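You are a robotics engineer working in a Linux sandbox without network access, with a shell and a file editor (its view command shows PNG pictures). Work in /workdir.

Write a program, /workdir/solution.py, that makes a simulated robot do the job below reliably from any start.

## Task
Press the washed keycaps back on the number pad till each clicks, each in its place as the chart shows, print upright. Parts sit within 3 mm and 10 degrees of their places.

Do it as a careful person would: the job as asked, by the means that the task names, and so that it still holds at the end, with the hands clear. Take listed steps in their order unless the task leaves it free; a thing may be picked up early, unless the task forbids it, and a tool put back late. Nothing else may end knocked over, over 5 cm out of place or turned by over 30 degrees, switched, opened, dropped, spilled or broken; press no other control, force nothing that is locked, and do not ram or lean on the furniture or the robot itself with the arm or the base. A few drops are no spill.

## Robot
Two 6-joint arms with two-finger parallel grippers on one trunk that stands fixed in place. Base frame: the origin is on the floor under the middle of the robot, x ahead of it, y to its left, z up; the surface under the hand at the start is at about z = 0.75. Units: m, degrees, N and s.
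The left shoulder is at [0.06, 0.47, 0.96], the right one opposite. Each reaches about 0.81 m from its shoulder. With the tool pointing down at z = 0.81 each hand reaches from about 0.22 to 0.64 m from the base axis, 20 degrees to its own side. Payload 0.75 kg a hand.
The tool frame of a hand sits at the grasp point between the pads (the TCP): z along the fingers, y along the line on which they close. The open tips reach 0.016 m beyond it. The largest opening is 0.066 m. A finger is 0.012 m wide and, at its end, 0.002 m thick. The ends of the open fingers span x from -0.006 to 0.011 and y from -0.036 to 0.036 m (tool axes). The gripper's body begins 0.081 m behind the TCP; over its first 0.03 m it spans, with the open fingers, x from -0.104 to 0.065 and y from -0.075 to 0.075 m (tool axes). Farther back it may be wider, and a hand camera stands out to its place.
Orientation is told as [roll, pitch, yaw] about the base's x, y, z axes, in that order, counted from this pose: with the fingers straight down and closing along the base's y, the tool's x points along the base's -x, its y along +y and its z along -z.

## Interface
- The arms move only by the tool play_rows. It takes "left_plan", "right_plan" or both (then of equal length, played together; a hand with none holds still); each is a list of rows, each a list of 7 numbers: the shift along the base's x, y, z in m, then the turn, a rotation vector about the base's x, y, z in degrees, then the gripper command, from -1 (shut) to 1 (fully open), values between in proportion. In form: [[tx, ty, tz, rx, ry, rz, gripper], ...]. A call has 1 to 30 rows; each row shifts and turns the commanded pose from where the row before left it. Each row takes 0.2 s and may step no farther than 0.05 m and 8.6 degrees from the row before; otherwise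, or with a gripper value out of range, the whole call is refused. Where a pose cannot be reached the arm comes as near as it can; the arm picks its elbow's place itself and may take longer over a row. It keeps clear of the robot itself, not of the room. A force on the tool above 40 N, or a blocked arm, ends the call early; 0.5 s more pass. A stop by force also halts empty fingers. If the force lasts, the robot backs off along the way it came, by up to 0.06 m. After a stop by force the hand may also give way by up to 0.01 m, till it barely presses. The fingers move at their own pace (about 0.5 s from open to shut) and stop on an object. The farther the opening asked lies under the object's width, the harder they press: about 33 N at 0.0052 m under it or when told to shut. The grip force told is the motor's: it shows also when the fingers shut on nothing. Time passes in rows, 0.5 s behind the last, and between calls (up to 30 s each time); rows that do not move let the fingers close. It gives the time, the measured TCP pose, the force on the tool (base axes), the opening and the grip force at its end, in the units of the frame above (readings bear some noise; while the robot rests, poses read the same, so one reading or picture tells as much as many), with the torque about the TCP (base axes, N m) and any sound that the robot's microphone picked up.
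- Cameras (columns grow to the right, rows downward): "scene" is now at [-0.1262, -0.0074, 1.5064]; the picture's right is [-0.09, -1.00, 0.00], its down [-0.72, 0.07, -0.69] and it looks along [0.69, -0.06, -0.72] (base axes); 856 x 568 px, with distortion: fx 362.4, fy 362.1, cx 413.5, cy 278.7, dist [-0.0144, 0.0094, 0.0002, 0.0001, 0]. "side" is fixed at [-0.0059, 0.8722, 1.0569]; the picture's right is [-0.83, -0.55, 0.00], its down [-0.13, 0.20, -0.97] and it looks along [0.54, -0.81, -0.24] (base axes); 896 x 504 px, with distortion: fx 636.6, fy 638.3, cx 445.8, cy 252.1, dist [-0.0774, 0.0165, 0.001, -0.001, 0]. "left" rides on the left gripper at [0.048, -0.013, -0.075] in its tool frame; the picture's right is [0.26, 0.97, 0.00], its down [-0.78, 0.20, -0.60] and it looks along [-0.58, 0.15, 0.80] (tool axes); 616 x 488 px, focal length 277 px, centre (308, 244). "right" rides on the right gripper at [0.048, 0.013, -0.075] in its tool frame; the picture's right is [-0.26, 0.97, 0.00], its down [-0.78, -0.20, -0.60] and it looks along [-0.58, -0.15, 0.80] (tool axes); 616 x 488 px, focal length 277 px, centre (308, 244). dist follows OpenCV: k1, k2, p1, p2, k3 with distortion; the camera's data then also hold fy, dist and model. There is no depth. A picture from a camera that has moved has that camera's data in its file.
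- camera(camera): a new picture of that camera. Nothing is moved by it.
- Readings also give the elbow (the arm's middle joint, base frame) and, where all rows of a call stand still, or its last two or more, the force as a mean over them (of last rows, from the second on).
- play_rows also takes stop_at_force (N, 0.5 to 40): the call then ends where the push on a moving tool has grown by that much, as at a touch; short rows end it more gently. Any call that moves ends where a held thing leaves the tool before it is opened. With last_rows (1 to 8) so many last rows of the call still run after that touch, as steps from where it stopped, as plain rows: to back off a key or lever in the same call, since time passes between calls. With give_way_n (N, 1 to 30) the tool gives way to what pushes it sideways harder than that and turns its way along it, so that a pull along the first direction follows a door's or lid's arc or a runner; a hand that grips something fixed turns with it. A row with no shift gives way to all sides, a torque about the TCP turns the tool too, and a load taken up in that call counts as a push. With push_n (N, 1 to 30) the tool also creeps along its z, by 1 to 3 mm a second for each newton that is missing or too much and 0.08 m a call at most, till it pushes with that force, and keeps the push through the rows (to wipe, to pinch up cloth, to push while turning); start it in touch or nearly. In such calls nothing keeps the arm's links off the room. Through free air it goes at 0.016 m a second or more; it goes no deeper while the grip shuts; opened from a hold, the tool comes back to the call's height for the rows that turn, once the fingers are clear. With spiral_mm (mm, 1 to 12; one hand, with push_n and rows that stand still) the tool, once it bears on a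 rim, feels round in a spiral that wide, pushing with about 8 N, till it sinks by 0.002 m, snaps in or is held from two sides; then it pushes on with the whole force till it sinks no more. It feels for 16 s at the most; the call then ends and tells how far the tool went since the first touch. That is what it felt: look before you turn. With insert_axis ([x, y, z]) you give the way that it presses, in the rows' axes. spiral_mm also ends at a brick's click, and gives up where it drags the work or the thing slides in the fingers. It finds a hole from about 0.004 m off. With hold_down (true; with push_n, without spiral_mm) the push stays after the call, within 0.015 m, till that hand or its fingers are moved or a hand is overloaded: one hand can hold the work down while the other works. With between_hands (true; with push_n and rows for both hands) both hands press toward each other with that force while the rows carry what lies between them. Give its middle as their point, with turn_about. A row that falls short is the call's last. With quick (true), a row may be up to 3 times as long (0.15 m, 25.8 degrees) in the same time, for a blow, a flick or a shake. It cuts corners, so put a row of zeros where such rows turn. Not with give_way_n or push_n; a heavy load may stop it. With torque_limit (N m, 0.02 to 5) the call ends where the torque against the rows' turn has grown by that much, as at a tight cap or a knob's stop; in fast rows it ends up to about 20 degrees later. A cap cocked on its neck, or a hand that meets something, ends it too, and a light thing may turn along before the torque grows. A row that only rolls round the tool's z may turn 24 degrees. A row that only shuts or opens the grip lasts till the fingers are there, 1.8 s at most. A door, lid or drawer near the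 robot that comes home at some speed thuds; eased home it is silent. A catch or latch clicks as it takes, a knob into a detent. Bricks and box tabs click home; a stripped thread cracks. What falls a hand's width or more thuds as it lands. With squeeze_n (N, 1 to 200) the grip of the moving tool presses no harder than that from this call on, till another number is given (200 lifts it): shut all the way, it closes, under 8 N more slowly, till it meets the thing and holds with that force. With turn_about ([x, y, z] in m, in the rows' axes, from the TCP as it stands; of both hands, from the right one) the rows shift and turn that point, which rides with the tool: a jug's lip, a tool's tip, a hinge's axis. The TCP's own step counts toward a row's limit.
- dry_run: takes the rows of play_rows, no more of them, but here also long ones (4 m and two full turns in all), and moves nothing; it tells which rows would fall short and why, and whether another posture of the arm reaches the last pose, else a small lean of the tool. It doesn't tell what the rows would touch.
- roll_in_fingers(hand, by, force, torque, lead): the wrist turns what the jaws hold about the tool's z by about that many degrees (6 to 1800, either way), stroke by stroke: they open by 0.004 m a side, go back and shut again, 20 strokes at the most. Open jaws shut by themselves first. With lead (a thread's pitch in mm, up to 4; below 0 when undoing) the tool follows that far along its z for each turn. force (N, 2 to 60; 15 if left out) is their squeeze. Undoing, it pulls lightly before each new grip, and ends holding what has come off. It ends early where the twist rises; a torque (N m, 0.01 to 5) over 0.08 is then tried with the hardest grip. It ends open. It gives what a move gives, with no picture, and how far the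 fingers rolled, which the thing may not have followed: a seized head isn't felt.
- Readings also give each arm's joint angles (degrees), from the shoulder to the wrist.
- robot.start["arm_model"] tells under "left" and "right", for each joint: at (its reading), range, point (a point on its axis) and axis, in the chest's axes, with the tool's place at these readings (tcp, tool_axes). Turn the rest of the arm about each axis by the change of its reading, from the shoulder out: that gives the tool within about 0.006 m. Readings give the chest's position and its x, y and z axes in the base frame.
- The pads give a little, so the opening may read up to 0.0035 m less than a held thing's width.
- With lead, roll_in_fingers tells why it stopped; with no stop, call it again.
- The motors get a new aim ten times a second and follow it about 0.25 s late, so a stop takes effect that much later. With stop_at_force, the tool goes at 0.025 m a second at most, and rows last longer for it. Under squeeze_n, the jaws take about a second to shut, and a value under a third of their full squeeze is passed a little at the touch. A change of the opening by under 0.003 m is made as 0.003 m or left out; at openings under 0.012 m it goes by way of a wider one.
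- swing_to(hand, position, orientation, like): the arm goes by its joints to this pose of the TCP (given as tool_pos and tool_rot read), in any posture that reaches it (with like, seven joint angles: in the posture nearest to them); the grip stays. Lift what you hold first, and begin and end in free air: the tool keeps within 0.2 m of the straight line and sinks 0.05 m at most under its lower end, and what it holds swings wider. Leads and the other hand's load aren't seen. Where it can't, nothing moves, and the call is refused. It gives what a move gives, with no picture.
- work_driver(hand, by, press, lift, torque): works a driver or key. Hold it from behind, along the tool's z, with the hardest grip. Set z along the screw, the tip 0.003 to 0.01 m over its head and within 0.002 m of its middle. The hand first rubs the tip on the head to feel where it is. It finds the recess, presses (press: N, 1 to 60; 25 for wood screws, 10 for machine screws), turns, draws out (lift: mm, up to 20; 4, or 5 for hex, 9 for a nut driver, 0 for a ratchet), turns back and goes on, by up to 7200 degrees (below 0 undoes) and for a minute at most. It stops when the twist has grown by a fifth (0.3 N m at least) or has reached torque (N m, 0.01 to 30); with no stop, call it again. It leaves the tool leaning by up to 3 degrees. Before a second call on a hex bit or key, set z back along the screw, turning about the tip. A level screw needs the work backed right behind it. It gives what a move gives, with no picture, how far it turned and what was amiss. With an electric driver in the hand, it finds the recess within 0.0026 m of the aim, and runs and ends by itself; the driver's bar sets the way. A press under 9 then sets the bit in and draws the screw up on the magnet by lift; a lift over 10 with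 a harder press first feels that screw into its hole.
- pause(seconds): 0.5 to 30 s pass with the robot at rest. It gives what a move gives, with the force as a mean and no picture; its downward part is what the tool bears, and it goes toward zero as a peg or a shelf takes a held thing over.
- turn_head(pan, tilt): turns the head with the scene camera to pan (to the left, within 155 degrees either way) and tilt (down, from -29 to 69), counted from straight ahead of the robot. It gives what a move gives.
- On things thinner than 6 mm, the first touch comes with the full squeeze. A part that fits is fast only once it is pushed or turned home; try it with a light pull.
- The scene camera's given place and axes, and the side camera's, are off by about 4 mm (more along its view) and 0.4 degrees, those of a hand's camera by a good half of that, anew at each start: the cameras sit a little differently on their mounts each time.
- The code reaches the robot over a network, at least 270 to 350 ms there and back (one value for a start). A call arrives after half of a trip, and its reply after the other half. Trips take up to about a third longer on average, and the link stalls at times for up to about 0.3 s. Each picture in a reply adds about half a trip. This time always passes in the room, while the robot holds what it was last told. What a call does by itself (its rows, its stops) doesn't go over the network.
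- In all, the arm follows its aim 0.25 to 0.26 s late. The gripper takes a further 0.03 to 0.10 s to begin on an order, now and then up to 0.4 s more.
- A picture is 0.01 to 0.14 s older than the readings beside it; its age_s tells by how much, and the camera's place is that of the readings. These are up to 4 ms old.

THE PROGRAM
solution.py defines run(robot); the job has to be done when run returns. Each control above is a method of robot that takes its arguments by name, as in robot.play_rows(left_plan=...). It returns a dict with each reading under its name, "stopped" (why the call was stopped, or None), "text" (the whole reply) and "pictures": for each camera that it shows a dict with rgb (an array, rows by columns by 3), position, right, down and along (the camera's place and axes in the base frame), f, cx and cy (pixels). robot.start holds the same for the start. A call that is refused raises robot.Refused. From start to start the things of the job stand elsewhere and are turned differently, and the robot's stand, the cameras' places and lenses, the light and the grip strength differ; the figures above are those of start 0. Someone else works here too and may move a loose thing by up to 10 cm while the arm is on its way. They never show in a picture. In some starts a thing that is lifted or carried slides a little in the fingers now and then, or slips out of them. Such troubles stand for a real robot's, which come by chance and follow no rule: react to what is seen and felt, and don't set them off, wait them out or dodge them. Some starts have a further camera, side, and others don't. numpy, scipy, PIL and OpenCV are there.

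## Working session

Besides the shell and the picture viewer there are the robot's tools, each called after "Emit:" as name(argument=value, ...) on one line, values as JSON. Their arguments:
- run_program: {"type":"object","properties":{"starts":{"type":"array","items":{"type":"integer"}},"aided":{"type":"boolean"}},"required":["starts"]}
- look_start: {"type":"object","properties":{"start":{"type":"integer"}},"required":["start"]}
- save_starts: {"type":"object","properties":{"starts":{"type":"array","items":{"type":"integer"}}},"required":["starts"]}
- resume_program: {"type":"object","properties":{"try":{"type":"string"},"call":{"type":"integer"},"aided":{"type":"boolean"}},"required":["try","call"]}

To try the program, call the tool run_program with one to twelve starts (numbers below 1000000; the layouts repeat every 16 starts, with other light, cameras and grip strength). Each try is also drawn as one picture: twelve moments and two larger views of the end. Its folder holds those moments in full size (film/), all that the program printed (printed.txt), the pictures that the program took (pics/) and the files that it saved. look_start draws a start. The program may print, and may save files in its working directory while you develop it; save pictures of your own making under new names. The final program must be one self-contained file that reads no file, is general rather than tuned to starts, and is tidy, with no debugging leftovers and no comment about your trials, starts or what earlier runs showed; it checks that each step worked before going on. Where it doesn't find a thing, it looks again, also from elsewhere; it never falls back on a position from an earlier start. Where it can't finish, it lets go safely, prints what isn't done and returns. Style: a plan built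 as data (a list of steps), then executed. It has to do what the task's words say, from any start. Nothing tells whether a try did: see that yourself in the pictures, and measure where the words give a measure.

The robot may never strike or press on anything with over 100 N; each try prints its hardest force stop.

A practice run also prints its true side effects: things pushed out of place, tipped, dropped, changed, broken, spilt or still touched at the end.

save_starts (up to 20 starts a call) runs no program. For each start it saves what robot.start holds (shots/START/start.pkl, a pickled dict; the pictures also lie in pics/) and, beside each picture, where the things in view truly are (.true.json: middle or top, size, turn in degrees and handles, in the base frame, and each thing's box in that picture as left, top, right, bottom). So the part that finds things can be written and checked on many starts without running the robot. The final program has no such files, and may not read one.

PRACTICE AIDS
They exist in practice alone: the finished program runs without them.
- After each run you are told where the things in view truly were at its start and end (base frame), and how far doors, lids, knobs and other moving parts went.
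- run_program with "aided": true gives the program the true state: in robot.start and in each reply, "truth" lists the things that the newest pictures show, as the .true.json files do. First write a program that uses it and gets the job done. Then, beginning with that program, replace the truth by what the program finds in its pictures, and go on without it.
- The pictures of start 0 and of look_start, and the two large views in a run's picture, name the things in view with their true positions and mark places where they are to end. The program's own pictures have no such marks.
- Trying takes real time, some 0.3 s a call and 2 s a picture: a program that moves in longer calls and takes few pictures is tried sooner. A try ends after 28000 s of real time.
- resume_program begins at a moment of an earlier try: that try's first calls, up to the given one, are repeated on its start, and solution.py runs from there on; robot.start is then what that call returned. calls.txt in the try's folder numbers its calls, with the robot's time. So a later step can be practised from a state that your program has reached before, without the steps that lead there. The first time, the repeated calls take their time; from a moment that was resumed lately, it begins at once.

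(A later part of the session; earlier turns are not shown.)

```bash
cd /workdir && cat s/arm.py s/plan.py
```

```text
# ---------------------------------------------------------------- the arms

UPPER_ARM, FOREARM, HAND = np.array([59.55, 0, 300]), 300, 199.7
STIFFNESS = np.array([43, 265, 227, 10.4, 80, 10.4])  # of the joints, N m per radian
DOWN = pitch(180)
OPEN = 66
TIP = np.array([3.7, 0, 15.2])  # between the ends of the fingers, in the tool's frame
# One finger, counted from its gripping face, and three edges of its outline as the hand camera sees it.
FINGER = np.vstack([box((-1.2, 8.7), (0, 2), (15.3,)), box((-10.8, 14.2), (2.5, 13.7), (-12,)),
                    box((-24, 21), (6, 28), (-48,))])
FINGER_EDGES = np.array([[[9.314, 3.455, 12], [14.194, 13.688, -12]], [[8.5, 0.253, 15.395], [2, 0.064, 14.99]],
                         [[-2.673, 0.547, 11], [-20.795, 5.487, -40]]])


class Trouble(Exception):
    """Something did not go as planned."""


def fingers(points, opening):
    return [(points + [0, opening / 2, 0]) * [1, side, 1] for side in (1, -1)]


class Arm:
    """One arm, steered in joint angles (radians) with allowance for the friction and give of its joints."""

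    def __init__(self, robot, hand):
        model = robot.start['arm_model'][hand]
        self.robot, self.hand, self.side = robot, hand, 1 if hand == 'left' else -1
        self.shoulder = 1000 * (np.array(model['point'][1]) + robot.start['chest position'])
        self.signs = np.where([1, 0, 0, 1, 0, 1], model['axis'][0][2], 1)
        self.mount = shift(47.7, -12.7 * self.side, -75.45)
        self.mount[:3, :3] = Rotation.from_matrix([[0.256 * self.side, -0.7757, -0.5768],
                                                   [0.9667, 0.2055 * self.side, 0.1525 * self.side],
                                                   [0, -0.5967, 0.8025]]).as_matrix()
        self.aim, self.joint_aims, self.trim = None, None, np.zeros(6)
        self.gap, self.clicked, self.white = OPEN, False, None
        self.read(robot.start)

    def links(self, q):
        waist = shift(*self.shoulder) @ turn(2, q[..., 0])
        upper = waist @ turn(1, q[..., 1])
        elbow = upper @ shift(*UPPER_ARM) @ turn(1, q[..., 2])
        forearm = elbow @ shift(0, 0, FOREARM) @ turn(2, q[..., 3])
        wrist = forearm @ turn(1, q[..., 4])
        return waist, upper, elbow, forearm, wrist, wrist @ turn(2, q[..., 5]) @ shift(0, 0, HAND)

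    def forward(self, q):
        return self.links(q)[5]

    def jacobian(self, q, point=np.zeros(3)):
        """How each joint moves a point of the tool (three rows) and turns the tool (three rows)."""
        links = self.links(q)
        axes = np.array([link[:3, axis] for link, axis in zip(links, (2, 1, 1, 2, 1, 2))])
        levers = carry(links[5], point) - np.array([link[:3, 3] for link in links])
        return np.vstack([np.cross(axes, levers).T, axes.T])

    def inverse(self, poses):
        """The joint angles for poses of the tool, NaN where they are out of reach."""
        x, y, z = np.moveaxis(poses[..., :3, 3] - HAND * poses[..., :3, 2] - self.shoulder, -1, 0)
        upper, crank = norm(UPPER_ARM), np.arctan2(UPPER_ARM[0], UPPER_ARM[2])
        with np.errstate(invalid='ignore'):
            bend = np.arccos((x * x + y * y + z * z - upper ** 2 - FOREARM ** 2) / (2 * upper * FOREARM))
        waist, elbow = np.arctan2(y, x), bend + crank
        lift = np.arctan2(np.hypot(x, y), z) - np.arctan2(FOREARM * np.sin(bend), upper + FOREARM * np.cos(bend)) - crank
        rest = turn(1, -lift - elbow) @ turn(2, -waist) @ poses
        return np.stack([waist, lift, elbow, np.arctan2(rest[..., 1, 2], rest[..., 0, 2]),
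                         np.arccos(np.clip(rest[..., 2, 2], -1, 1)), np.arctan2(rest[..., 2, 1], -rest[..., 2, 0])], -1)

    def read(self, reply):
        """Take the joint angles from a reply, refined by the finer reading of the tool's position."""
        q = np.radians(np.delete(reply[self.hand + '_joint angles'], 2)) * self.signs
        slopes = self.jacobian(q)[:3]
        miss = 1000 * np.array(reply[self.hand + '_tool_pos']) - self.forward(q)[:3, 3]
        self.joints = q + slopes.T @ np.linalg.solve(slopes @ slopes.T + 290 ** 2 * np.eye(3), miss)
        self.pose = self.forward(self.joints)
        self.opening = 1000 * reply[self.hand + '_opening']
        self.clicked |= 'snap' in str(reply.get('heard'))
        self.reply = reply  #dbg

    def call(self, control, **arguments):
        try:
            reply = control(**arguments)
        except self.robot.Refused as refusal:
            self.aim = None
            raise Trouble(f'a move of the {self.hand} arm was refused: {refusal}') from None
        self.read(reply)
        note = [l for l in reply['text'].split('\n') if not l.startswith(('time', 'left', 'right', 'chest', 'head', 'heard: snap'))]  #dbg
        if note: dbg('      NOTE', note, self.opening, carry(self.pose, TIP))  #dbg
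        if reply['stopped']:
            self.aim = None
            raise Trouble(f'the {self.hand} arm was {reply["stopped"]}')

    def swing(self, pose):
        """Swing through free air, which also tells where the arm is aimed."""
        orientation = Rotation.from_matrix((pose @ DOWN)[:3, :3]).as_euler('xyz', degrees=True)
        self.call(self.robot.swing_to, hand=self.hand, position=(pose[:3, 3] / 1000).tolist(),
                  orientation=orientation.tolist())
        self.aim, self.joint_aims = pose, self.inverse(pose)

    def play(self, aims):
        rows = []
        for at, to in zip([self.aim, *aims], aims):
            step = np.r_[(to - at)[:3, 3] / 1000, to_vector(to @ inv(at))[:3]]
            count = 1 + int(max(norm(step[:3]) / 0.049, norm(step[3:]) / 8.5))
            rows += [step / count] * count
        self.play_rows(rows)
        self.aim = aims[-1]

    def play_rows(self, rows, **options):
        rows = [[*map(float, row), float(2 * self.gap / OPEN - 1)] for row in rows]
        for first in range(0, len(rows), 30):
            self.call(self.robot.play_rows, **{self.hand + '_plan': rows[first:first + 30]}, **options)

    def slack(self, q):
        """The middle and half the width of the band in which a joint's aim may lie without moving it."""
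        reach = norm((self.forward(q)[:3, 3] - self.shoulder)[:2])
        middle = np.radians([0, 0.25 - 0.0029 * reach, -0.35, 0, -0.05, 0])
        return middle + self.trim, np.radians([0.15, 0.2 + 0.0013 * reach, 0.38, 0.1, 0.1, 0.06])

    def move(self, goal, pace=35, still=()):
        """Move to joint angles, by at most pace mm a row, and settle there. Still joints keep their aims."""
        if np.isnan(goal).any():
            raise Trouble(f'a pose is out of the {self.hand} arm\'s reach')
        start, target = self.joints, self.forward(goal)
        middle, half = self.slack(goal)
        for joint in still:
            middle[joint] = self.joint_aims[joint] - goal[joint]
        self.joint_aims = goal + middle
        way = np.clip((goal - start) / np.radians(0.06), -1, 1)
        for count in itertools.count(1):
            shares = np.linspace(0, 1, count + 1)[1:]
            path = start + shares[:, None] * (goal - start)
            poses = self.forward(path)
            dip = self.pose[2, 3] + shares * (target - self.pose)[2, 3] - poses[:, 2, 3]
            path[:, 1] -= np.maximum(dip, 0) / norm((poses[:, :3, 3] - self.shoulder)[:, :2], axis=1)
            aims = self.forward(path + middle + way * half)
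            steps = np.array([to_vector(inv(at) @ to) for at, to in zip([self.pose, *poses], poses)])
            if norm(steps[:, 3:], axis=1).max() <= pace and norm(steps[:, :3], axis=1).max() <= 6.5:
                break
        self.play([*aims, aims[-1], aims[-1], self.forward(self.joint_aims)])
        log('move', hand=self.hand, start=start, goal=goal, end=self.joints, middle=middle, half=half, count=count, force=self.reply[self.hand + '_contact_force'])  #dbg

    def go(self, pose, pace=35):
        self.move(self.inverse(pose), pace)

    def nearby(self, q, pose, point):
        """Joint angles close to q that bring a point of the tool and the tool's heading to where a pose
        has them. The waist and the elbow, whose friction spoils small moves, stay as they are."""
        q, used = q.copy(), [1, 3, 4, 5]
        for _ in range(4):
            now = self.forward(q)
            miss = np.r_[carry(pose, point) - carry(now, point), np.radians(to_vector(pose @ inv(now))[2])]
            q[used] += np.linalg.solve(self.jacobian(q, point)[np.ix_([0, 1, 2, 5], used)], miss)
        return q

    def approach(self, pose, height):
        """Go to that far above a pose, from where small moves lead on to it."""
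        self.move(self.nearby(self.inverse(pose), shift(0, 0, height) @ pose, TIP), pace=18)

    def rise(self, height):
        self.nudge(shift(0, 0, height) @ self.pose, TIP, False)

    def nudge(self, pose, point, free=True):
        """A small exact move of a point of the tool. Gives the error that is left. Moves through free air
        also teach how this arm's joints sag."""
        start, goal = self.joints, self.nearby(self.joints, pose, point)
        self.move(goal, pace=8, still=(0, 2))
        error = carry(self.pose, point) - carry(pose, point)
        if free and max(norm(error[:2]), error[2]) < 4:
            moved = np.array([0, goal[1] - start[1] > np.radians(0.2), 0, 1, 1, 1])
            self.trim += 0.2 * moved * np.clip(goal - self.joints, -0.005, 0.005)
        return error

    def press(self, goal, force):
        """Push down with about that force, at joint angles where the tool meets something. The push is aimed
        a little outwards, since the arm gives way inwards, and sways to and fro to find the straight way."""
        outward = np.array([np.cos(goal[0]), np.sin(goal[0]), 0])
        shares, slants = [0.2, 0.4, 0.6, 0.8, 1, 1, 1, 1, 1, 1, 1, 1], [0.25] * 6 + [0.45, 0.45, 0.05, 0.05, 0.25, 0.25]
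        pushes = force * np.array([share * (slant * outward - [0, 0, 1]) for share, slant in zip(shares, slants)])
        self.play(self.forward(goal + self.slack(goal)[0] + pushes @ self.jacobian(goal, TIP)[:3] / 1000 / STIFFNESS))
        dbg('      press', force, self.reply[self.hand + '_contact_force'], 'opening', self.opening, 'click' * self.clicked)  #dbg

    def get_clear(self):
        """After a call that ended early: rise, and find out again where the arm is aimed."""
        self.play_rows([[0, 0, 0.01, 0, 0, 0]] * 2 + [[0, 0, 0.03, 0, 0, 0]] * 4)
        self.swing(shift(0, 0, 20) @ self.pose)

    def relax(self):
        self.move(self.joints)

    def set_gap(self, gap, **options):
        self.gap = gap
        self.play_rows([np.zeros(6)], **options)

    def grip(self, squeeze):
        self.set_gap(0, squeeze_n=squeeze)

    def look(self):
        """A picture of the hand's camera, with the fingers hidden."""
        rgb = self.robot.camera(camera=self.hand)['pictures'][self.hand]['rgb']
        log('look', hand=self.hand, pose=self.pose, mount=self.mount, opening=self.opening, rgb=rgb, white=self.white)  #dbg
        view = View(rgb, self.pose @ self.mount, self.white)
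        return view.without([(self.pose, finger) for finger in fingers(FINGER, self.opening)], 3)

    def calibrate(self, view):
        """Over the bare table, take its colour and find how the camera sits on the hand, from the outline
        of the open fingers. True if that shows well."""
        self.white = np.median(view.rgb[view.free * view.grey > np.median(view.grey[view.free > 0])], 0)
        shares = [np.linspace(0.08, 0.92, count)[:, None] for count in (14, 6, 14)]
        points = np.vstack([a + share * (b - a) for (a, b), share in zip(FINGER_EDGES, shares)])
        ahead = np.vstack([a + (share + 0.01) * (b - a) for (a, b), share in zip(FINGER_EDGES, shares)])
        inside = np.tile([3, 5, -2], (len(points), 1))
        points, ahead, inside = (np.vstack(fingers(part, self.opening)) for part in (points, ahead, inside))
        pose = self.pose
        for reach in (22, 12, 6, 3, 2):
            pixels = view.project(pose, points)
            normals = (view.project(pose, ahead) - pixels)[:, ::-1] * [1, -1]
            outward = np.sign(np.sum((pixels - view.project(pose, inside)) * normals, 1))
            normals *= (outward / norm(normals, axis=1))[:, None]
            offsets, _ = find_edges(np.log(view.grey + 15) if reach > 3 else view.grey, pixels, normals, reach, 1)
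            clue = points, normals / max(0.3, reach / 6), pixels + offsets[:, None] * normals
            pose = adjust(view, pose, [clue], self.pose, (0.15, 0.15, 0.15, 3, 3, 3))
        dbg('   mount', self.hand, to_vector(inv(self.pose) @ pose), np.median(abs(offsets)).round(2), np.mean(abs(offsets) < 0.7).round(2))  #dbg
        if np.mean(abs(offsets) < 0.7) < 0.85:
            return False
        self.mount = inv(pose) @ view.pose
        return True


# ---------------------------------------------------------------- choosing grips

GRIP_DEPTH = 8.7  # of the fingertips under a cap's top; only that low down are its sides steep
CLEARANCE, RELEASE = 10, 6  # by how much the fingers are wider than a cap to take it, and to let it go
CRUISE = TABLE + 75  # height of the fingertips on the way
SOCKET = np.array([0, 0, -CAP_HEIGHT])
# Outermost points of the hand's body and its camera, and points all over a finger's end, in the tool's frame.
HAND_BODY = np.vstack([box((-104,), (-25, 25), (-85, -111)), box((65,), (-30, 30), (-70, -111)),
                       box((-35, 35), (-75, 75), (-81, -111))])
FINGER_END = np.vstack([np.linspace(ring[:2], ring[2:], 4).reshape(-1, 3)
                        for ring in np.linspace(FINGER[:4], FINGER[4:8], 10)])
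CROWDING_COST, DETOUR_COST, SETBACK_COST = 25, 5, 2
RIGHTING = shift(0, 0, -4) @ pitch(70) @ shift(0, 0, 7)  # a turn after which a tumbled cap falls on its next face

Grip = collections.namedtuple('Grip', 'quarter lean aside tool cost')


def grips(key):
    """The ways to hold a cap: the quarter turn and the lean of the hand, how far aside from a long cap's
    middle it holds, and so its pose in the cap's frame. A leaning fingertip holds with its lower corner."""
    found = []
    for quarter, lean in itertools.product(range(0, 360, 90), range(-30, 41, 5)):
        corner = TIP - [4 * np.clip(lean / 15, -1, 1), 0, 0]
        for aside in (0, -8, 8, -11, 11) if stretch(key)[quarter // 90 % 2] else (0,):
            tool = yaw(quarter) @ shift(aside, 0, -GRIP_DEPTH) @ pitch(lean) @ DOWN @ shift(*-corner)
            found.append(Grip(quarter, lean, aside, tool, (lean / 12) ** 2 - lean / 40 + abs(aside) / 2))
    return found


def grip_depth(held):
    """How far the fingertips reach under the top of a cap that has this pose in the tool's frame."""
    return -carry(inv(held), TIP + box((-5, 5), (0,), (0,)))[:, 2].min()


def grip_width(key, held):
    return np.ptp(carry(held, SHAPES[key])[:, 1])


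def raised(tools, z=CRUISE):
    """The same poses of the tool with the fingertips at a height."""
    tools = tools.copy()
    tools[..., 2, 3] = z - tools[..., 2, :3] @ TIP
    return tools


def strain(arm, tools, wall):
    """How awkward poses of the tool are for an arm; infinite near its limits or near an obstacle.
    A stretched arm is inexact. The wall is the line x = wall[0] * y + wall[1] beyond which things may stand."""
    _, lift, elbow, forearm, wrist, spin = np.moveaxis(np.degrees(arm.inverse(tools)), -1, 0)
    x, y, z = np.moveaxis(tools[..., :3, :3] @ HAND_BODY.T + tools[..., :3, 3:], -2, 0)
    beyond = np.max(x - np.polyval(wall, y), -1)
    clear = (beyond < 45) & np.all(z > np.where(x < 205, TABLE + 105, TABLE + 22), -1)
    within = (lift < 66) & (elbow > 32) & (abs(forearm) < 120) & (wrist > 22) & (wrist < 120) & (abs(spin) < 163)
    excess = np.maximum([(lift - 58) / 4, (66 - elbow) / 7, (40 - wrist) / 10, beyond / 20], 0)
    return np.where(clear & within, np.sum(excess ** 2, 0) + (spin / 160) ** 4, np.inf)


def handling_costs(arm, tools, wall):
    """The cost of coming down to each of an array of poses of the tool."""
    return np.maximum(strain(arm, tools, wall), strain(arm, raised(tools), wall))


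def shortfall(tool, openings, seated):
    """By how much a pose of the tool in the pad's frame is too low for the fingers to move through
    some openings clear of the stems and the seated caps."""
    points = carry(tool, np.vstack([finger for opening in openings for finger in fingers(FINGER_END, opening)]))
    return np.max(relief(points, seated) - points[:, 2])


def is_crowded(key, held, seated):
    """Whether seated caps are in the way of the fingers that hold a cap at its place and open there."""
    tool, width = place(key) @ inv(held), grip_width(key, held)
    with_caps, without = (shortfall(tool, (width, width + RELEASE), caps) for caps in (seated, ()))
    return with_caps > max(without, 0)


def is_hindered(tool, opening, pad, seated, caps):
    """Whether the open fingers would come down on the pad or on one of some loose caps."""
    ends = carry(tool, np.vstack(fingers(FINGER_END[:32], opening)))
    return shortfall(inv(pad) @ tool, [opening], seated) > 0 or any(
        np.all(abs(carry(inv(cap), ends) - SOCKET / 2)[:, :2] < 10 + stretch(key), 1).any() for key, cap in caps.items())


def lacks_room(key, grip, seated):
    return any(is_crowded(key, shift(x, 0, 0) @ inv(grip.tool), seated) for x in (-1, 1))


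def seating_cost(key, grip, seated):
    """The cost of a grip at a key: few keys on the camera's side, or no room for the fingers."""
    frame = inv(place(key) @ yaw(grip.quarter))
    in_sight = sum((frame @ place(other))[0, 3] < grip.aside - 5 for other in CHART)
    return 6 / (in_sight + 0.4) + CROWDING_COST * lacks_room(key, grip, seated)
```

```bash
cd /workdir && sed -n 1,340p s/job.py
```

```text
# ---------------------------------------------------------------- the job

LIGHT_SQUEEZE, FIRM_SQUEEZE = 7, 33
PRESSES = (20, 27)


class Job:
    """What is known of the pad and the caps, and the steps that the plan is made of."""

    def __init__(self, robot):
        self.robot = robot
        self.arms = [Arm(robot, 'left'), Arm(robot, 'right')]
        self.working = None  # the arm that is out of its resting place
        self.held = None  # key and pose in the tool's frame of the cap in the working hand
        self.caps = {}  # poses of the loose caps
        self.last_seen = {}  # where on the table to begin looking for a cap
        self.seated = set()
        self.pads = {}  # the pad's pose as each arm has it; their readings differ by millimetres and degrees
        self.pad_lost, self.in_trouble = True, False
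        self.trays, self.pad_hint, self.wall, self.room = [], None, None, None
        self.setbacks = collections.Counter()  # how often each way of doing a step has led to trouble

    # ------------------------------------------------------------ moving about

    @staticmethod
    def resting_place(arm):
        return shift(330, 560 * arm.side, TABLE + 210) @ DOWN

    def use(self, arm):
        """Make room for an arm: only one is out of its resting place at a time."""
        if self.working not in (None, arm):
            self.working.go(self.resting_place(self.working))
        self.working = arm

    def look_at(self, point, height=85, angles=(0, 45, -45, 90, -90), arms=None):
        """Bring the handier camera over a point of the table. Gives the arm and its picture, or None."""
        options = []
        for arm, angle, lean in itertools.product(arms or self.arms, angles, (0, 20, -20)):
            outward = np.degrees(np.arctan2(*(point - arm.shoulder[:2])[::-1]))
            tool = shift(*point, TABLE + 15) @ yaw(outward + angle) @ pitch(lean) @ shift(10, 0, height - 15) @ DOWN @ shift(*-TIP)
            cost = strain(arm, tool, self.wall) + (lean - 5) ** 2 / 300 + abs(angle - angles[0]) / 45
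            options.append((cost + 0.5 * (arm is not self.working), arm, tool))
        cost, arm, tool = min(options, key=lambda option: option[0])
        if not np.isfinite(cost):
            return None
        self.use(arm)
        arm.gap = OPEN
        arm.go(tool)
        return arm, arm.look()

    # ------------------------------------------------------------ finding things

    def wake(self):
        """Swing both arms aside and measure how their cameras sit."""
        for arm in self.arms:
            arm.swing(self.resting_place(arm))
        for arm in self.arms:
            self.use(arm)
            for y, angle in (330, 90), (250, 90), (250, 130), (150, 60):
                arm.go(shift(290, y * arm.side, TABLE + 100) @ yaw(-angle * arm.side) @ DOWN)
                if arm.calibrate(arm.look()):
                    break
            arm.go(self.resting_place(arm))
            self.working = None

    def survey_table(self):
        """Find the trays and the free part of the table with the head camera."""
        for pan, tilt in (0, 52), (15, 48), (-15, 48):
            self.robot.turn_head(pan=pan, tilt=tilt)
            self.trays, self.pad_hint, self.room = overview(self.robot.camera(camera='scene')['pictures']['scene'])
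            if len(self.trays) == 2:
                break
        if not self.trays:
            raise Trouble('no tray is to be seen')
        far = np.vstack([tray[np.argsort(tray[:, 0])[2:]] for tray in self.trays])
        self.wall = np.polyfit(far[:, 1], far[:, 0], 1)
        dbg('trays', [t.mean(0) for t in self.trays], 'pad', self.pad_hint, 'wall', self.wall)  #dbg

    def table_points(self, first):
        """Points that cover the table in front of the robot, from the nearest to a given one."""
        points = [np.array([x, y]) for y in range(-480, 481, 120) for x in np.linspace(290, np.polyval(self.wall, y) - 40, 3)]
        return [first] + sorted(points, key=lambda point: norm(point - first))

    def note_pad(self, arm, pad):
        if not self.pads or norm((pad - self.pads[arm])[:2, 3]) > 15:
            self.pads = dict.fromkeys(self.arms, pad)
        self.pads[arm] = pad

    def locate_pad(self):
        """Look for the pad all over the table, unless its place is known."""
        if not self.pad_lost:
            return
        middle = np.mean([tray.mean(0) for tray in self.trays], 0)
        first = self.pads[self.working or self.arms[0]][:2, 3] if self.pads else middle if self.pad_hint is None else self.pad_hint
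        for point in self.table_points(first):
            if sight := self.look_at(point, 110):
                arm, view = sight
                pad = find_pad(view, shift(*point, TABLE - PAD_FOOT), 110, self.seated)
                if pad is not None:
                    dbg('PAD', to_vector(pad))  #dbg
                    self.pads, self.pad_lost = dict.fromkeys(self.arms, pad), False
                    return
        raise Trouble('the pad is not to be found')

    def loose(self):
        return [key for key in CHART if key not in self.seated]

    def note_caps(self, found):
        """Take note of loose caps, and forget those that were thought to lie in their places."""
        found = {key: cap for key, cap in found.items() if key not in self.seated and not self.is_on_pad(cap[:2, 3], 0)}
        self.caps = {key: cap for key, cap in self.caps.items()
                     if all(norm(middle_of(cap) - middle_of(other)) > 14 for other in found.values())} | found
        self.last_seen.update({key: cap[:2, 3] for key, cap in found.items()})

    def is_on_pad(self, point, margin):
        return any(inset(carry(pad, CASE)[:, :2], point) > -margin for pad in self.pads.values())

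    def spot_caps(self, view, point, radius):
        self.note_caps(find_caps(view, self.loose(), shift(*point, TABLE + CAP_HEIGHT + 2), radius))

    def locate_caps(self):
        """Read the caps on the trays."""
        for tray in self.trays:
            for corner in tray:
                point = tray.mean(0) + 0.33 * (corner - tray.mean(0))
                if len(self.caps) < len(self.loose()) and (sight := self.look_at(point)):
                    self.spot_caps(sight[1], point, 80)
        dbg('CAPS', len(self.caps))  #dbg

    def search_table(self, key, point, oddities):
        """Look for a cap around a point, and then closely at whatever has its colour. What has its colour
        and is no cap lying flat joins the oddities."""
        if not (sight := self.look_at(point, 120)):
            return
        self.spot_caps(sight[1], point, 110)
        for blob in blobs(sight[1], key, point, 125):
            known = oddities + [middle_of(cap)[:2] for cap in self.caps.values()]
            if key in self.caps or any(norm(blob - other) < 14 for other in known) or self.is_on_pad(blob, 3):
                continue
            if 215 < blob[0] < np.polyval(self.wall, blob[1]) + 25 and (closer := self.look_at(blob)):
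                self.spot_caps(closer[1], blob, 30)
                if key not in self.caps:
                    blob = next(iter(blobs(closer[1], key, blob, 25)), None)
                    found = {} if blob is None else find_lying(closer[1], key, blob)
                    self.note_caps(found)
                    oddities += [blob] * (blob is not None and not found)

    def search(self, key):
        """Look for a cap on the pad and all over the table, starting where it was last. If it lies on the pad
        or askew, clear it away from there."""
        dbg('STRAY search', key, self.last_seen.get(key))  #dbg
        points, oddities = self.table_points(self.last_seen.get(key, self.trays[0].mean(0))), []
        turn_of_pad = 0 if self.is_on_pad(points[0], 15) else 1 if self.is_on_pad(points[0], 120) else 4
        for count, point in enumerate(points):
            if count == turn_of_pad and key in self.last_seen and self.search_pad(key):
                return
            self.search_table(key, point, oddities)
            if key in self.caps:
                return
        for point in oddities:
            if self.clear_oddity(key, point):
                return
        raise Trouble(f'the {key} cap is not to be found')

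    def look_around(self, point):
        """Views of a point from up to three sides, all by the same arm."""
        views, arms = [], self.arms
        for angle in 0, 75, -75:
            if sight := self.look_at(point, 95, (angle, 0.7 * angle, 1.4 * angle), arms):
                arms = sight[:1]
                views.append(sight[1])
        return views

    def search_pad(self, key):
        """If a cap lies on its stem press it home, and if elsewhere on the pad take it off. True if it was there."""
        views = self.look_around(self.pads[self.working or self.arms[0]][:2, 3])
        arm, sights = self.working, []
        for view in views:
            sights.append((view, self.sight_pad(arm, view, False)))
            if height_on_stem(view, key, self.pads[arm]) is not None:
                self.press_in_place(key)
                return True
        points = grid(62, 74, 0.5).reshape(-1, 1, 3) + [0, 4, 0] + box((0,), (0,), range(3, 14, 2))
        points[..., 2] += np.maximum(relief(points, self.seated), PAD_FOOT)
        if not sights or (middle := find_stray(sights, key, points, self.seated, self.caps)) is None:
            return False
        self.clear_away(arm, key, carry(self.pads[arm], middle))
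        return True

    def clear_oddity(self, key, point):
        """If something of a cap's colour and size lies askew at a point of the table, move it. True if so."""
        views = self.look_around(point)
        pad = self.pads[self.working]
        points = grid(20, 20, 0.5).reshape(-1, 1, 3) + [*point, TABLE] + box((0,), (0,), range(0, 26, 2))
        if len(views) < 2 or (middle := find_stray([(view, pad) for view in views], key, carry(inv(pad), points), self.seated, self.caps)) is None:
            return False
        self.clear_away(self.working, key, carry(pad, middle))
        return True

    def sight_cap(self, arm, key, close):
        """Measure a loose cap that should lie under the hand."""
        view, near = arm.look(), self.caps.pop(key)
        if is_upright(near):
            found = find_caps(view, [key], near, 4, 0) if close else find_caps(view, self.loose(), near, 25)
            if key not in found and (blob := next(iter(blobs(view, key, near[:2, 3], 25)), None)) is not None:
                found |= find_lying(view, key, blob)
        else:
            cap = follow_lying(view, key, near, 10 if close else 40)
            found = {} if cap is None else {key: cap}
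        self.note_caps(found)
        if key not in self.caps or norm(to_vector(inv(near) @ found[key]) / [30, 30, 30, 40, 40, 40]) > 1:
            raise Trouble(f'the {key} cap is not where it was')
        return found[key]

    def sight_held(self, arm, view):
        """Measure how the cap sits in the fingers. True if it is there and held well enough."""
        key, held = self.held
        before = arm.pose @ held
        fits = [fit_cap(view, key, before, before, (3, 3, 3, 1.5, 1.5, 1.5))]
        if fits[0][1] < 0.85:
            fits += [fit_cap(view, key, hint, before, (15, 15, 15, 5, 5, 5))
                     for _, hint in legend_hints(view, [key], before, 4, 30)[:3]]
        pose, match, share = max(fits, key=lambda fit: fit[1] + 0.3 * fit[2])
        dbg('      held', key, 'match %.2f share %.2f' % (match, share), to_vector(inv(before) @ pose), 'opening', arm.opening, 'tip', carry(inv(pose) @ arm.pose, TIP))  #dbg
        log('held', key=key, before=before, pose=pose)  #dbg
        if match > 0.65:
            self.held = key, inv(arm.pose) @ pose
        return match > 0.65 and grip_depth(self.held[1]) > 3

    def check_grip(self, arm, view):
        if not self.sight_held(arm, view):
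            raise Trouble(f'the {self.held[0]} cap does not sit in the fingers as it should')

    def has_slid(self, arm, view):
        key, held = self.held
        before = arm.pose @ held
        pose, match = fit_print(view, key, before, (0.2, 0.2, 1, 1, 1, 0.1))
        dbg('      track %.2f' % match, to_vector(inv(before) @ pose)[2:5])  #dbg
        return match < 0.65 or norm(to_vector(inv(before) @ pose)[2:5] / [2.5, 0.35, 0.35]) > 1

    def sight_pad(self, arm, view, close):
        """Measure the pad under the hand; if it is not where it was, look for it in the same picture."""
        before = self.pads[arm]
        if self.held:
            view = view.without([(arm.pose @ self.held[1], SHAPES[self.held[0]])])
        pad, count = fit_pad(view, before, self.seated, *([(0.7, 0.7, 1, 1.5, 1.5, 1), 3] if close else []))
        if count < (2 if close else 6):
            pad = find_pad(view, before, 120, self.seated)
        if pad is None:
            self.pad_lost = True
            raise Trouble('the pad is not where it was')
        log('pad', before=before, pose=pad, seated=set(self.seated))  #dbg
        self.note_pad(arm, pad)
        return pad

    # ------------------------------------------------------------ planning a cap's way

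    def free_spots(self):
        """Poses for a cap on the bare table, well away from everything else."""
        points, room = MAP[::20, ::15], self.room[::20, ::15]
        points = points[(room > 45) & (points[..., 0] < np.polyval(self.wall, points[..., 1]) - 100) & (abs(points[..., 1]) < 330)]
        taken = [(pad, 130) for pad in self.pads.values()] + [(cap, 60) for cap in self.caps.values()]
        return np.array([shift(*point[:2], TABLE + CAP_HEIGHT) @ yaw(angle) for point in points for angle in range(0, 360, 30)
                         if all(norm(point[:2] - thing[:2, 3]) > distance for thing, distance in taken)])

    def setback_costs(self, step, key, arm, options):
        return SETBACK_COST * np.array([self.setbacks[step, key, arm.hand, grip.quarter] for grip in options])

    def route(self, key):
        """The arm and the grip for a cap, and where it is to be put down if it cannot go straight to its
        stem: to be taken by another grip, or to be turned over."""
        cap, spots = self.caps[key], self.free_spots()
        frame = stance(key, cap)
        options = [grip for grip in grips(key) if is_upright(cap) or grip.aside == grip.quarter % 180 == 0]
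        tools, own_costs = np.array([grip.tool for grip in options]), np.array([grip.cost for grip in options])
        if is_upright(cap):
            ends = {arm: np.array([pad @ place(key)]) for arm, pad in self.pads.items()}
            end_costs = np.array([seating_cost(key, grip, self.seated) for grip in options])
        else:
            ends, end_costs = dict.fromkeys(self.arms, spots @ RIGHTING), 0
        others = {other: pose for other, pose in self.caps.items() if other != key and norm((pose - cap)[:2, 3]) < 60}
        take, finish, at_spots = {}, {}, {}
        for arm in self.arms:
            hindered = [is_hindered(tool, grip_width(key, inv(tool) @ cap) + CLEARANCE, self.pads[arm], self.seated, others)
                        for tool in frame @ tools]
            take[arm] = (own_costs + CROWDING_COST * np.array(hindered) + self.setback_costs('take', key, arm, options)
                         + handling_costs(arm, frame @ tools, self.wall))
            finish[arm] = (end_costs + self.setback_costs('seat', key, arm, options)
                           + handling_costs(arm, ends[arm][:, None] @ tools, self.wall))
            at_spots[arm] = handling_costs(arm, spots[:, None] @ tools, self.wall)
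        onward = np.min([(own_costs + at_spots[arm] + finish[arm].min(0)).min(1) for arm in self.arms], 0)
        routes = []
        for arm in self.arms:
            for costs, targets in ((finish[arm], [None] if is_upright(cap) else ends[arm]),
                                   (DETOUR_COST + at_spots[arm] + onward[:, None] + spots[:, :1, 3] / 200, spots)):
                target, option = np.unravel_index((take[arm] + costs).argmin(), costs.shape)
                routes.append((take[arm][option] + costs[target, option], arm, options[option], targets[target]))
        cost, arm, grip, spot = min(routes, key=lambda route: route[0])
        dbg('ROUTE', key, 'cost %.1f' % cost, arm.hand, grip.quarter, '%d%s' % (grip.lean, '/%d' % grip.aside if grip.aside else ''), None if spot is None else to_vector(spot), 't=%d' % (_time.time() - _T0))  #dbg
        if not np.isfinite(cost):
            raise Trouble(f'the {key} cap or its place is out of reach')
        return arm, grip, None if spot is None else resting(key, spot @ inv(frame) @ cap, TABLE)

    # ------------------------------------------------------------ handling a cap

    def close_on(self, arm, key, tool, cap):
        """Come down to a pose and close the fingers on a cap. Where something is in their way, higher up will do."""
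        for _ in range(10):
            if carry(arm.pose, TIP)[2] < carry(tool, TIP)[2] - 1.1:
                arm.rise(7)  # the shoulder sticks on smaller moves upwards
            error = arm.nudge(tool, TIP)
            dbg('      grasp error', error, error @ tool[:3, :3])  #dbg
            if abs(error @ tool[:3, 1]) < 1.2 and norm(error[:2]) < 1.6 and abs(error[2]) < 1.1:
                break
        if norm(error[:2]) > 4 or not -2.5 < error[2] < 5.5:
            raise Trouble(f'the fingers do not get to the {key} cap')
        if error[2] > 3:
            arm.relax()
        arm.grip(LIGHT_SQUEEZE)
        self.caps.pop(key, None)
        self.held = key, inv(arm.pose) @ cap
        if arm.opening < 6:
            raise Trouble(f'the fingers missed the {key} cap')

    def pick(self, arm, key, tool):
        """Take a loose cap, with the tool at a pose in the frame of its stance, and lift it."""
        self.use(arm)
        grip = inv(self.caps[key]) @ stance(key, self.caps[key]) @ tool
        width = grip_width(key, inv(grip))
        arm.gap = width + CLEARANCE
        arm.go(raised(self.caps[key] @ grip))
        arm.approach(self.sight_cap(arm, key, False) @ grip, GRIP_DEPTH + (8 if is_upright(self.caps[key]) else 13))
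        cap = self.sight_cap(arm, key, True)
        self.close_on(arm, key, cap @ grip, cap)
        if abs(arm.opening + 1 - width) > 3.5:
            self.let_go(arm, CLEARANCE)
            raise Trouble(f'the fingers closed on something other than the {key} cap')
        arm.go(raised(arm.pose), pace=20)
```

```bash
cd /workdir && sed -n 340,660p s/job.py
```

```text
        arm.go(raised(arm.pose), pace=20)
        if is_upright(cap):
            self.check_grip(arm, arm.look())

    def clear_away(self, arm, key, middle):
        """Take a cap of which only the middle is known, with the fingers clear of the pad, to the bare table."""
        pad, gap, options = self.pads[arm], 36 + stretch(key).max() * 2, []
        for angle, lean in itertools.product(range(0, 360, 15), (0, 15, -15)):
            tool = shift(*middle) @ shift(0, 0, -4) @ yaw(angle) @ pitch(lean) @ DOWN @ shift(*-TIP)
            higher = max(shortfall(inv(pad) @ tool, np.arange(0, gap + 4, 4), self.seated) + 1.5, 0)
            tool, way = shift(0, 0, higher) @ tool, ('clear', key, angle % 180 // 45)
            options.append((handling_costs(arm, tool, self.wall) + higher + abs(lean) / 10 + SETBACK_COST * self.setbacks[way], way, tool))
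        cost, way, tool = min(options, key=lambda option: option[0])
        dbg('STRAY clear', key, 'cost %.1f' % cost, carry(inv(pad), middle), carry(inv(pad) @ tool, TIP), heading(inv(pad) @ tool))  #dbg
        if not np.isfinite(cost):
            raise Trouble(f'the {key} cap is out of reach')
        self.setbacks[way] += 1
        self.last_seen[key] = middle[:2]
        arm.gap = gap
        arm.go(raised(tool))
        arm.approach(tool, 16)
        arm.look()  #dbg
        self.close_on(arm, key, tool, shift(*middle) @ roll(180) @ shift(*-SOCKET / 2))
        dbg('      opening', arm.opening)  #dbg
        self.put_aside(arm)

    def holding(self, arm, cap):
        """The tool's pose that brings the held cap to a pose, leaning a little if the arm falls short."""
        outward = yaw(np.degrees(np.arctan2(*(cap[:2, 3] - arm.shoulder[:2])[::-1])))
        pivot = shift(*carry(cap, SOCKET)) @ outward
        for lean in range(7):
            tool = pivot @ pitch(-lean) @ inv(pivot) @ cap @ inv(self.held[1])
            if arm.inverse(tool)[1] < np.radians(66.5):
                return tool
        raise Trouble(f'the {self.held[0]} cap cannot be brought there in this grip')

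    def steer(self, arm, cap, free=True):
        """Bring the held cap's socket to where a close pose has it. Gives the error that is left."""
        return arm.nudge(cap @ inv(self.held[1]), carry(self.held[1], SOCKET), free)

    def let_go(self, arm, more=RELEASE):
        self.held = None
        arm.set_gap(min(arm.opening + more, OPEN))

    def put_down(self, arm, spot):
        """Lower the held cap till it meets the table, and leave it there."""
        key = self.held[0]
        arm.go(raised(self.holding(arm, spot)))
        arm.approach(self.holding(arm, spot), 14)
        for lower in range(3, 30, 6):
            error = self.steer(arm, shift(0, 0, -lower) @ spot, False)
            dbg('      down', lower, error, arm.reply[arm.hand + '_contact_force'])  #dbg
            if error[2] > 4:
                break
        arm.relax()
        cap = arm.pose @ self.held[1]
        self.last_seen[key] = cap[:2, 3]
        if cap[2, 2] > 0.97:
            self.note_caps({key: levelled(cap, cap[2, 3])})
        self.let_go(arm, 10)
        arm.rise(18)
        arm.go(raised(arm.pose), pace=20)

    def put_aside(self, arm):
        """Put the held cap down on the handiest free spot, tilted as it is."""
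        arm.go(raised(arm.pose), pace=20)
        key, held = self.held
        cap = shift(*-arm.pose[:3, 3]) @ arm.pose @ held
        spots = self.free_spots() @ resting(key, cap, -CAP_HEIGHT)
        costs = handling_costs(arm, spots @ inv(held), self.wall) + norm((spots @ inv(held) - arm.pose)[:, :3], axis=(1, 2)) / 100
        self.put_down(arm, spots[costs.argmin()])

    def hover(self, arm, key):
        """Bring the held cap high over its place, and measure both."""
        for _ in range(3):
            arm.go(raised(self.holding(arm, self.pads[arm] @ place(key))))
            if self.has_slid(arm, view := arm.look()):
                self.check_grip(arm, view)
            pad = self.sight_pad(arm, view, False)
            if norm((raised(self.holding(arm, pad @ place(key))) - arm.pose)[:2, 3]) < 20:
                return
        raise Trouble('the pad keeps moving')

    def line_up(self, arm, key, height, tolerance):
        """Bring the held cap straight over its seat, by that height or a little more. True if it is there.
        It is moved sideways while it is still higher than its neighbours."""
        over = place(key, SEATED_TOP + height + 1.7)
        arm.approach(self.holding(arm, self.pads[arm] @ over), max(6, CAP_HEIGHT + 3 - height))
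        for _ in range(7):
            if self.has_slid(arm, view := arm.look()):
                return False
            pad = self.sight_pad(arm, view, True)
            off = inv(pad @ over) @ arm.pose @ self.held[1]
            x, y, z = carry(off, SOCKET) - SOCKET
            dbg('    over', np.array([x, y, z]), to_vector(off)[:3])  #dbg
            if np.hypot(x, y) < tolerance and abs(z) < 1.8 and abs(heading(off)) < 2:
                return True
            if np.hypot(x, y) > 10:
                return False
            for above, sideways, upright in [(z, 1.3, 4)] * bool(z > 4 and np.hypot(x, y) > 1.5) + [(0, 0.8 * tolerance, 1.5)]:
                for _ in range(6):
                    error = self.steer(arm, shift(0, 0, above) @ pad @ over)
                    dbg('      steer', error)  #dbg
                    if norm(error[:2]) < sideways and abs(error[2]) < upright:
                        break
        return False

    def press_until_click(self, arm, key):
        """Press harder and harder, and ease off. Gives how far the fingertips went aside under the load."""
        goal, start = arm.joints, carry(arm.pose, TIP)
        try:
            for force in PRESSES:
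                if not arm.clicked:
                    arm.press(goal, force)
            slide = (carry(arm.pose, TIP) - start)[:2]
            arm.relax()
        finally:
            if arm.clicked:
                self.seated.add(key)
        return slide

    def press_held(self, arm, key):
        """Lower the held cap on to its stem and press, unless it is held far off its middle. True if it has
        found the stem."""
        for _ in range(4):
            error = self.steer(arm, self.pads[arm] @ place(key), False)
            dbg('    contact', error, arm.reply[arm.hand + '_contact_force'], arm.opening)  #dbg
            if arm.clicked or norm(error[:2]) < 1.1 and error[2] < 2.8:
                break
        if not arm.clicked and norm(error[:2]) > 1.5:
            return False
        if norm(carry(inv(self.held[1]), TIP)[:2]) > 6 and not arm.clicked:
            return error[2] < 2.8
        arm.grip(FIRM_SQUEEZE)
        self.press_until_click(arm, key)
        if arm.clicked:
            return True
        self.check_grip(arm, view := arm.look())
        off = carry(inv(self.sight_pad(arm, view, True) @ place(key)) @ arm.pose @ self.held[1], SOCKET) - SOCKET
        dbg('    NO CLICK at', off)  #dbg
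        return norm(off[:2]) < 1.5 and off[2] < 2.3

    def press_loose(self, arm, key):
        """Press a cap that lies loose on its stem home with the shut fingers, or with their lower corner
        if they lean. Pushed beside its stem a cap rocks; the next push is then made farther the other way."""
        opening, aside = arm.gap, np.zeros(3)
        for _ in range(4):
            view = arm.look()
            pad = self.sight_pad(arm, view.without([(self.pads[arm] @ place(key, SEATED_TOP + 2), SHAPES[key])], 6), True)
            if (height := height_on_stem(view, key, pad)) is None:
                raise Trouble(f'the {key} cap does not lie on its stem')
            seat = pad @ place(key)
            tip = TIP - [6.5 * np.clip((inv(seat) @ arm.pose)[2, 0] / 0.14, -1, 1), 0, 0]
            on_top = shift(*seat[:3, 3] + aside - carry(arm.pose, tip)) @ arm.pose
            arm.set_gap(0)
            for above in height + 3, 0:
                for _ in range(6):
                    error = arm.nudge(shift(0, 0, above) @ on_top, tip, above > 0)
                    dbg('    FINGERTIP', error)  #dbg
                    if norm(error[:2]) < 0.9:
                        break
            slide = self.press_until_click(arm, key)
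            dbg('    slide', slide)  #dbg
            arm.rise(12)
            if arm.clicked:
                return
            aside[:2] -= 1.2 * slide / max(norm(slide), 1)
            arm.set_gap(opening)
        raise Trouble(f'the {key} cap does not click')

    def press_in_place(self, key):
        """Come down over a cap that lies loose on its stem, and press it home."""
        options = [(grip.cost + handling_costs(arm, self.pads[arm] @ place(key) @ grip.tool, self.wall)
                    + seating_cost(key, grip, ()) + self.setback_costs('seat', key, arm, [grip])[0], arm, grip)
                   for arm in self.arms for grip in grips(key)]
        cost, arm, grip = min(options, key=lambda option: option[0])
        if not np.isfinite(cost):
            raise Trouble(f'the place of the {key} cap is out of reach')
        self.setbacks['seat', key, arm.hand, grip.quarter] += 1
        self.use(arm)
        arm.gap, arm.clicked = grip_width(key, inv(grip.tool)) + CLEARANCE, False
        arm.go(raised(self.pads[arm] @ place(key) @ grip.tool))
        arm.approach(self.sight_pad(arm, arm.look(), False) @ place(key) @ grip.tool, GRIP_DEPTH + 12)
        self.press_loose(arm, key)
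        arm.go(raised(arm.pose), pace=20)

    def seat(self, arm, key, crowded):
        """Bring the held cap on to its stem and press it home. Where seated caps leave no room for the
        fingers, it is let go with the fingertips just over them and slips down between them."""
        arm.clicked = False
        for _ in range(4):
            self.hover(arm, key)
            if crowded:
                dbg('    crowded')  #dbg
                if self.line_up(arm, key, grip_depth(self.held[1]), 0.65):
                    break
            elif all(is_crowded(key, shift(x, 0, 0) @ self.held[1], self.seated) for x in (-1.5, 0, 1.5)):
                raise Trouble(f'the {key} cap is held so that the fingers have no room')
            elif self.line_up(arm, key, STEM_TOP + CAP_HEIGHT - SEATED_TOP + 0.5, 0.8) and self.press_held(arm, key):
                break
            dbg('RETRY', key)  #dbg
            arm.rise(12)
        else:
            raise Trouble(f'the {key} cap did not find its stem')
        self.last_seen[key] = arm.pose[:2, 3]
        self.let_go(arm)
        arm.rise(SEATED_TOP + 12 - carry(inv(self.pads[arm]) @ arm.pose, TIP)[2])
        if key not in self.seated:
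            self.press_loose(arm, key)
        arm.go(raised(arm.pose), pace=20)
        self.sight_pad(arm, arm.look(), False)

    def move_on(self, key):
        """Bring a cap from where it lies on to its stem, or to a spot from where that can be done."""
        dbg('CHECK', checkpoint(self))  #dbg
        arm, grip, spot = self.route(key)
        step = 'take'
        try:
            self.pick(arm, key, grip.tool)
            if spot is None:
                step = 'seat'
                self.seat(arm, key, lacks_room(key, grip, self.seated))
            else:
                self.put_down(arm, spot)
        except Trouble:
            self.setbacks[step, key, arm.hand, grip.quarter] += 1
            raise

    def mount(self, key):
        """Bring a cap from wherever it is on to its stem."""
        for _ in range(12):
            if key in self.seated:
                return
            self.locate_pad()
            if key in self.caps:
                self.move_on(key)
            else:
                self.search(key)
        raise Trouble(f'no way was found to bring the {key} cap to its place')

    def inspect(self):
        """Look at the pad from several sides. A cap whose print shows in no view does not count as seated."""
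        self.locate_pad()
        confirmed = set()
        for view in self.look_around(self.pads[self.working or self.arms[0]][:2, 3]):
            marks = key_marks(view, self.sight_pad(self.working, view, False), self.seated, 1)
            dbg('INSPECT', {k: round(float(m[0]), 2) for k, m in marks.items() if m[0] < 0.85}, len(marks))  #dbg
            confirmed |= {key for key, mark in marks.items() if mark[0] > 0.6}
        self.seated &= confirmed

    def recover(self):
        """After trouble: get the working hand clear and empty."""
        arm = self.working
        if arm is None or not self.in_trouble:
            self.in_trouble = False
            return
        if self.held:
            self.last_seen[self.held[0]] = arm.pose[:2, 3]
            if self.held[0] in self.seated or arm.opening < 6:
                self.let_go(arm)
        if arm.aim is None:
            arm.get_clear()
        elif carry(arm.pose, TIP)[2] < CRUISE - 10:
            arm.rise(15)
            arm.go(raised(arm.pose), pace=20)
        arm.look()  #dbg
        if self.held and arm.opening > 6:
            self.put_aside(arm)
        self.held, self.in_trouble = None, False

    def rest(self):
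        self.use(None)


# In this order each cap can be held on two sides that have no neighbour yet, but for the last three,
# which are guided by neighbours on all four sides.
ORDER = ['four', 'lock', 'star', 'dot', 'five', 'slash', 'minus', 'three', 'nine',
         'seven', 'enter', 'zero', 'one', 'plus', 'eight', 'two', 'six']
Step = collections.namedtuple('Step', 'action arguments vital', defaults=((), False))
MOUNTING = [Step(Job.mount, (key,)) for key in ORDER]
PLAN = [
    Step(Job.wake, vital=True),
    Step(Job.survey_table, vital=True),
    Step(Job.locate_caps),
    Step(Job.locate_pad, vital=True),
    *MOUNTING,
    Step(Job.inspect),
    *MOUNTING,
]
TRIES = 6


def attempt(job, step):
    """Carry out a step, getting the hand clear after each trouble. True if the step is done."""
    for _ in range(TRIES):
        try:
            job.recover()
            step.action(job, *step.arguments)
            return True
        except Trouble as trouble:
            dbg('TROUBLE', trouble)  #dbg
            print(f'Trouble: {trouble}.')
            job.in_trouble = True
            if 'not to be found' in str(trouble): return False  #dbg
    return False


def run(robot):
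    robot = Counting(robot)  #dbg
    failures = 0  #dbg
    job = Job(robot)
    for step in PLAN:
        if not attempt(job, step):
            failures += 1  #dbg
            if failures > 1: break  #dbg
            if step.vital:
                break
    attempt(job, Step(Job.rest))
    print('Not done: these caps are not on the pad: ' + ', '.join(job.loose()) if job.loose() else 'All caps are on the pad.')
```

```bash
cd /workdir && cat sm.sh; cat x/e9.py; ls runs | tail -14; for r in runs/038_start* runs/039_start*; do echo $r NOCLICK $(grep -c 'NO CLICK' $r/dbg.txt 2>/dev/null || true) RETRY $(grep -c RETRY $r/dbg.txt) TROUBLE $(grep -c TROUBLE $r/dbg.txt); done; diff s_038/job.py s/job.py
```

```text
#!/bin/bash
# compact summary of a run's log
for r in "$@"; do echo "== $r"
awk '/^ROUTE/{printf "\n%d %s %s %s q%s l%s %s", NR,$2,$4,substr($5,1,1),$6,$7,($8=="None"?"":"relay"); g=0} /grasp error/{g++} /crowded/{printf " CROWD"} /held /&&/tip/{d=$NF; sub(/\]/,"",d); if(d=="")d=$(NF-1); printf " g%d d%.1f m%s",g,d,$4} /^    over/{printf " o"} /contact/{printf " c"} /press /{printf " p%s%s",$2,($NF=="click"?"*":"")} /RETRY/{printf " RETRY"} /NO CLICK/{$1="";$2="";$3="";printf " NOCLICK%s",$0} /ON STEM/{$1="";$2="";printf " STEM%s",$0} /FINGERTIP/{printf " f"} /^TROUBLE/{printf " !%d:%s",NR,substr($0,9,70)} /heard/{match($0,/heard: [a-z, ]*/); printf " {%s}",substr($0,RSTART+7,RLENGTH-7)} /^STRAY/{printf "\n%d %s",NR,$0} END{print ""}' runs/$r/dbg.txt | sed 's/  */ /g'; done

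_rng = None
_fate = {}
def _drop(job, arm, key, where):
    _fate[key] = None
    arm.set_gap(arm.opening + 8); arm.set_gap(0)
    job.robot.pause(seconds=1)
    t = [t for t in job.robot.camera(camera='scene').get('truth', []) if t['name'].startswith(key)]
    dbg('STRAY DROP', key, where, [(np.round(1000 * np.array(t['centre'])), t['yaw'], t['tilt']) for t in t], carry(inv(job.pads[arm]), 1000 * np.array(t[0]['centre'])) if t else None)
_pick, _hover, _line_up = Job.pick, Job.hover, Job.line_up
def pick(self, arm, key, tool):
    global _rng
    if _rng is None:
        _rng = np.random.default_rng(int(1e4 * abs(self.robot.start['left_tool_pos'][0] + self.robot.start['right_tool_pos'][1])) + 1)
        _fate.update({k: _rng.choice(list('ABCCD') + [None] * 5) for k in CHART})
    _pick(self, arm, key, tool)
    if _fate[key] == 'A':
        _drop(self, arm, key, 'A')
        self.check_grip(arm, arm.look())
def hover(self, arm, key):
    goal = raised(self.holding(arm, self.pads[arm] @ place(key)))
    if _fate[key] == 'B':
        q = arm.inverse(goal); arm.move(q + _rng.uniform(0.1, 0.5) * (arm.joints - q)); _drop(self, arm, key, 'B')
    if _fate[key] == 'C':
        arm.go(shift(*_rng.uniform(-12, 12, 2), 0) @ goal); _drop(self, arm, key, 'C')
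    _hover(self, arm, key)
    if _fate[key] == 'D':
        arm.approach(self.holding(arm, self.pads[arm] @ place(key, SEATED_TOP + 6)), 13); _drop(self, arm, key, 'D')
Job.pick, Job.hover = pick, hover
037_start12
037_start14
038_start1
038_start10
038_start2
038_start3
038_start5
038_start8
039_start0
039_start2
039_start4
039_start6
039_start7
039_start9
runs/038_start1 NOCLICK 0 RETRY 1 TROUBLE 0
runs/038_start10 NOCLICK 0 RETRY 36 TROUBLE 10
runs/038_start2 NOCLICK 0 RETRY 2 TROUBLE 1
runs/038_start3 NOCLICK 2 RETRY 6 TROUBLE 5
runs/038_start5 NOCLICK 0 RETRY 0 TROUBLE 1
runs/038_start8 NOCLICK 0 RETRY 2 TROUBLE 3
runs/039_start0 NOCLICK 0 RETRY 2 TROUBLE 13
runs/039_start2 NOCLICK 0 RETRY 1 TROUBLE 10
runs/039_start4 NOCLICK 3 RETRY 4 TROUBLE 13
runs/039_start6 NOCLICK 2 RETRY 3 TROUBLE 25
runs/039_start7 NOCLICK 1 RETRY 9 TROUBLE 21
runs/039_start9 NOCLICK 1 RETRY 4 TROUBLE 15
249c249
<         if count < (2 if close else 5):
---
>         if count < (2 if close else 6):
310a311,312
>             if carry(arm.pose, TIP)[2] < carry(tool, TIP)[2] - 1.1:
>                 arm.rise(7)  # the shoulder sticks on smaller moves upwards
313c315
<             if abs(error @ tool[:3, 1]) < 1.2 and norm(error[:2]) < 1.6 and abs(error[2]) < 1:
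---
>             if abs(error @ tool[:3, 1]) < 1.2 and norm(error[:2]) < 1.6 and abs(error[2]) < 1.1:
422c424,425
<         """Bring the held cap straight over its seat, by that height or a little more. True if it is there."""
---
>         """Bring the held cap straight over its seat, by that height or a little more. True if it is there.
>         It is moved sideways while it is still higher than its neighbours."""
424c427
<         arm.approach(self.holding(arm, self.pads[arm] @ over), 6)
---
>         arm.approach(self.holding(arm, self.pads[arm] @ over), max(6, CAP_HEIGHT + 3 - height))
434c437
<             if np.hypot(x, y) > 8:
---
>             if np.hypot(x, y) > 10:
436,440c439,444
<             for _ in range(6):
<                 error = self.steer(arm, pad @ over)
<                 dbg('      steer', error)  #dbg
<                 if norm(error[:2]) < 0.8 * tolerance and abs(error[2]) < 1.5:
<                     break
---
>             for above, sideways, upright in [(z, 1.3, 4)] * bool(z > 4 and np.hypot(x, y) > 1.5) + [(0, 0.8 * tolerance, 1.5)]:
>                 for _ in range(6):
>                     error = self.steer(arm, shift(0, 0, above) @ pad @ over)
>                     dbg('      steer', error)  #dbg
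>                     if norm(error[:2]) < sideways and abs(error[2]) < upright:
>                         break
```

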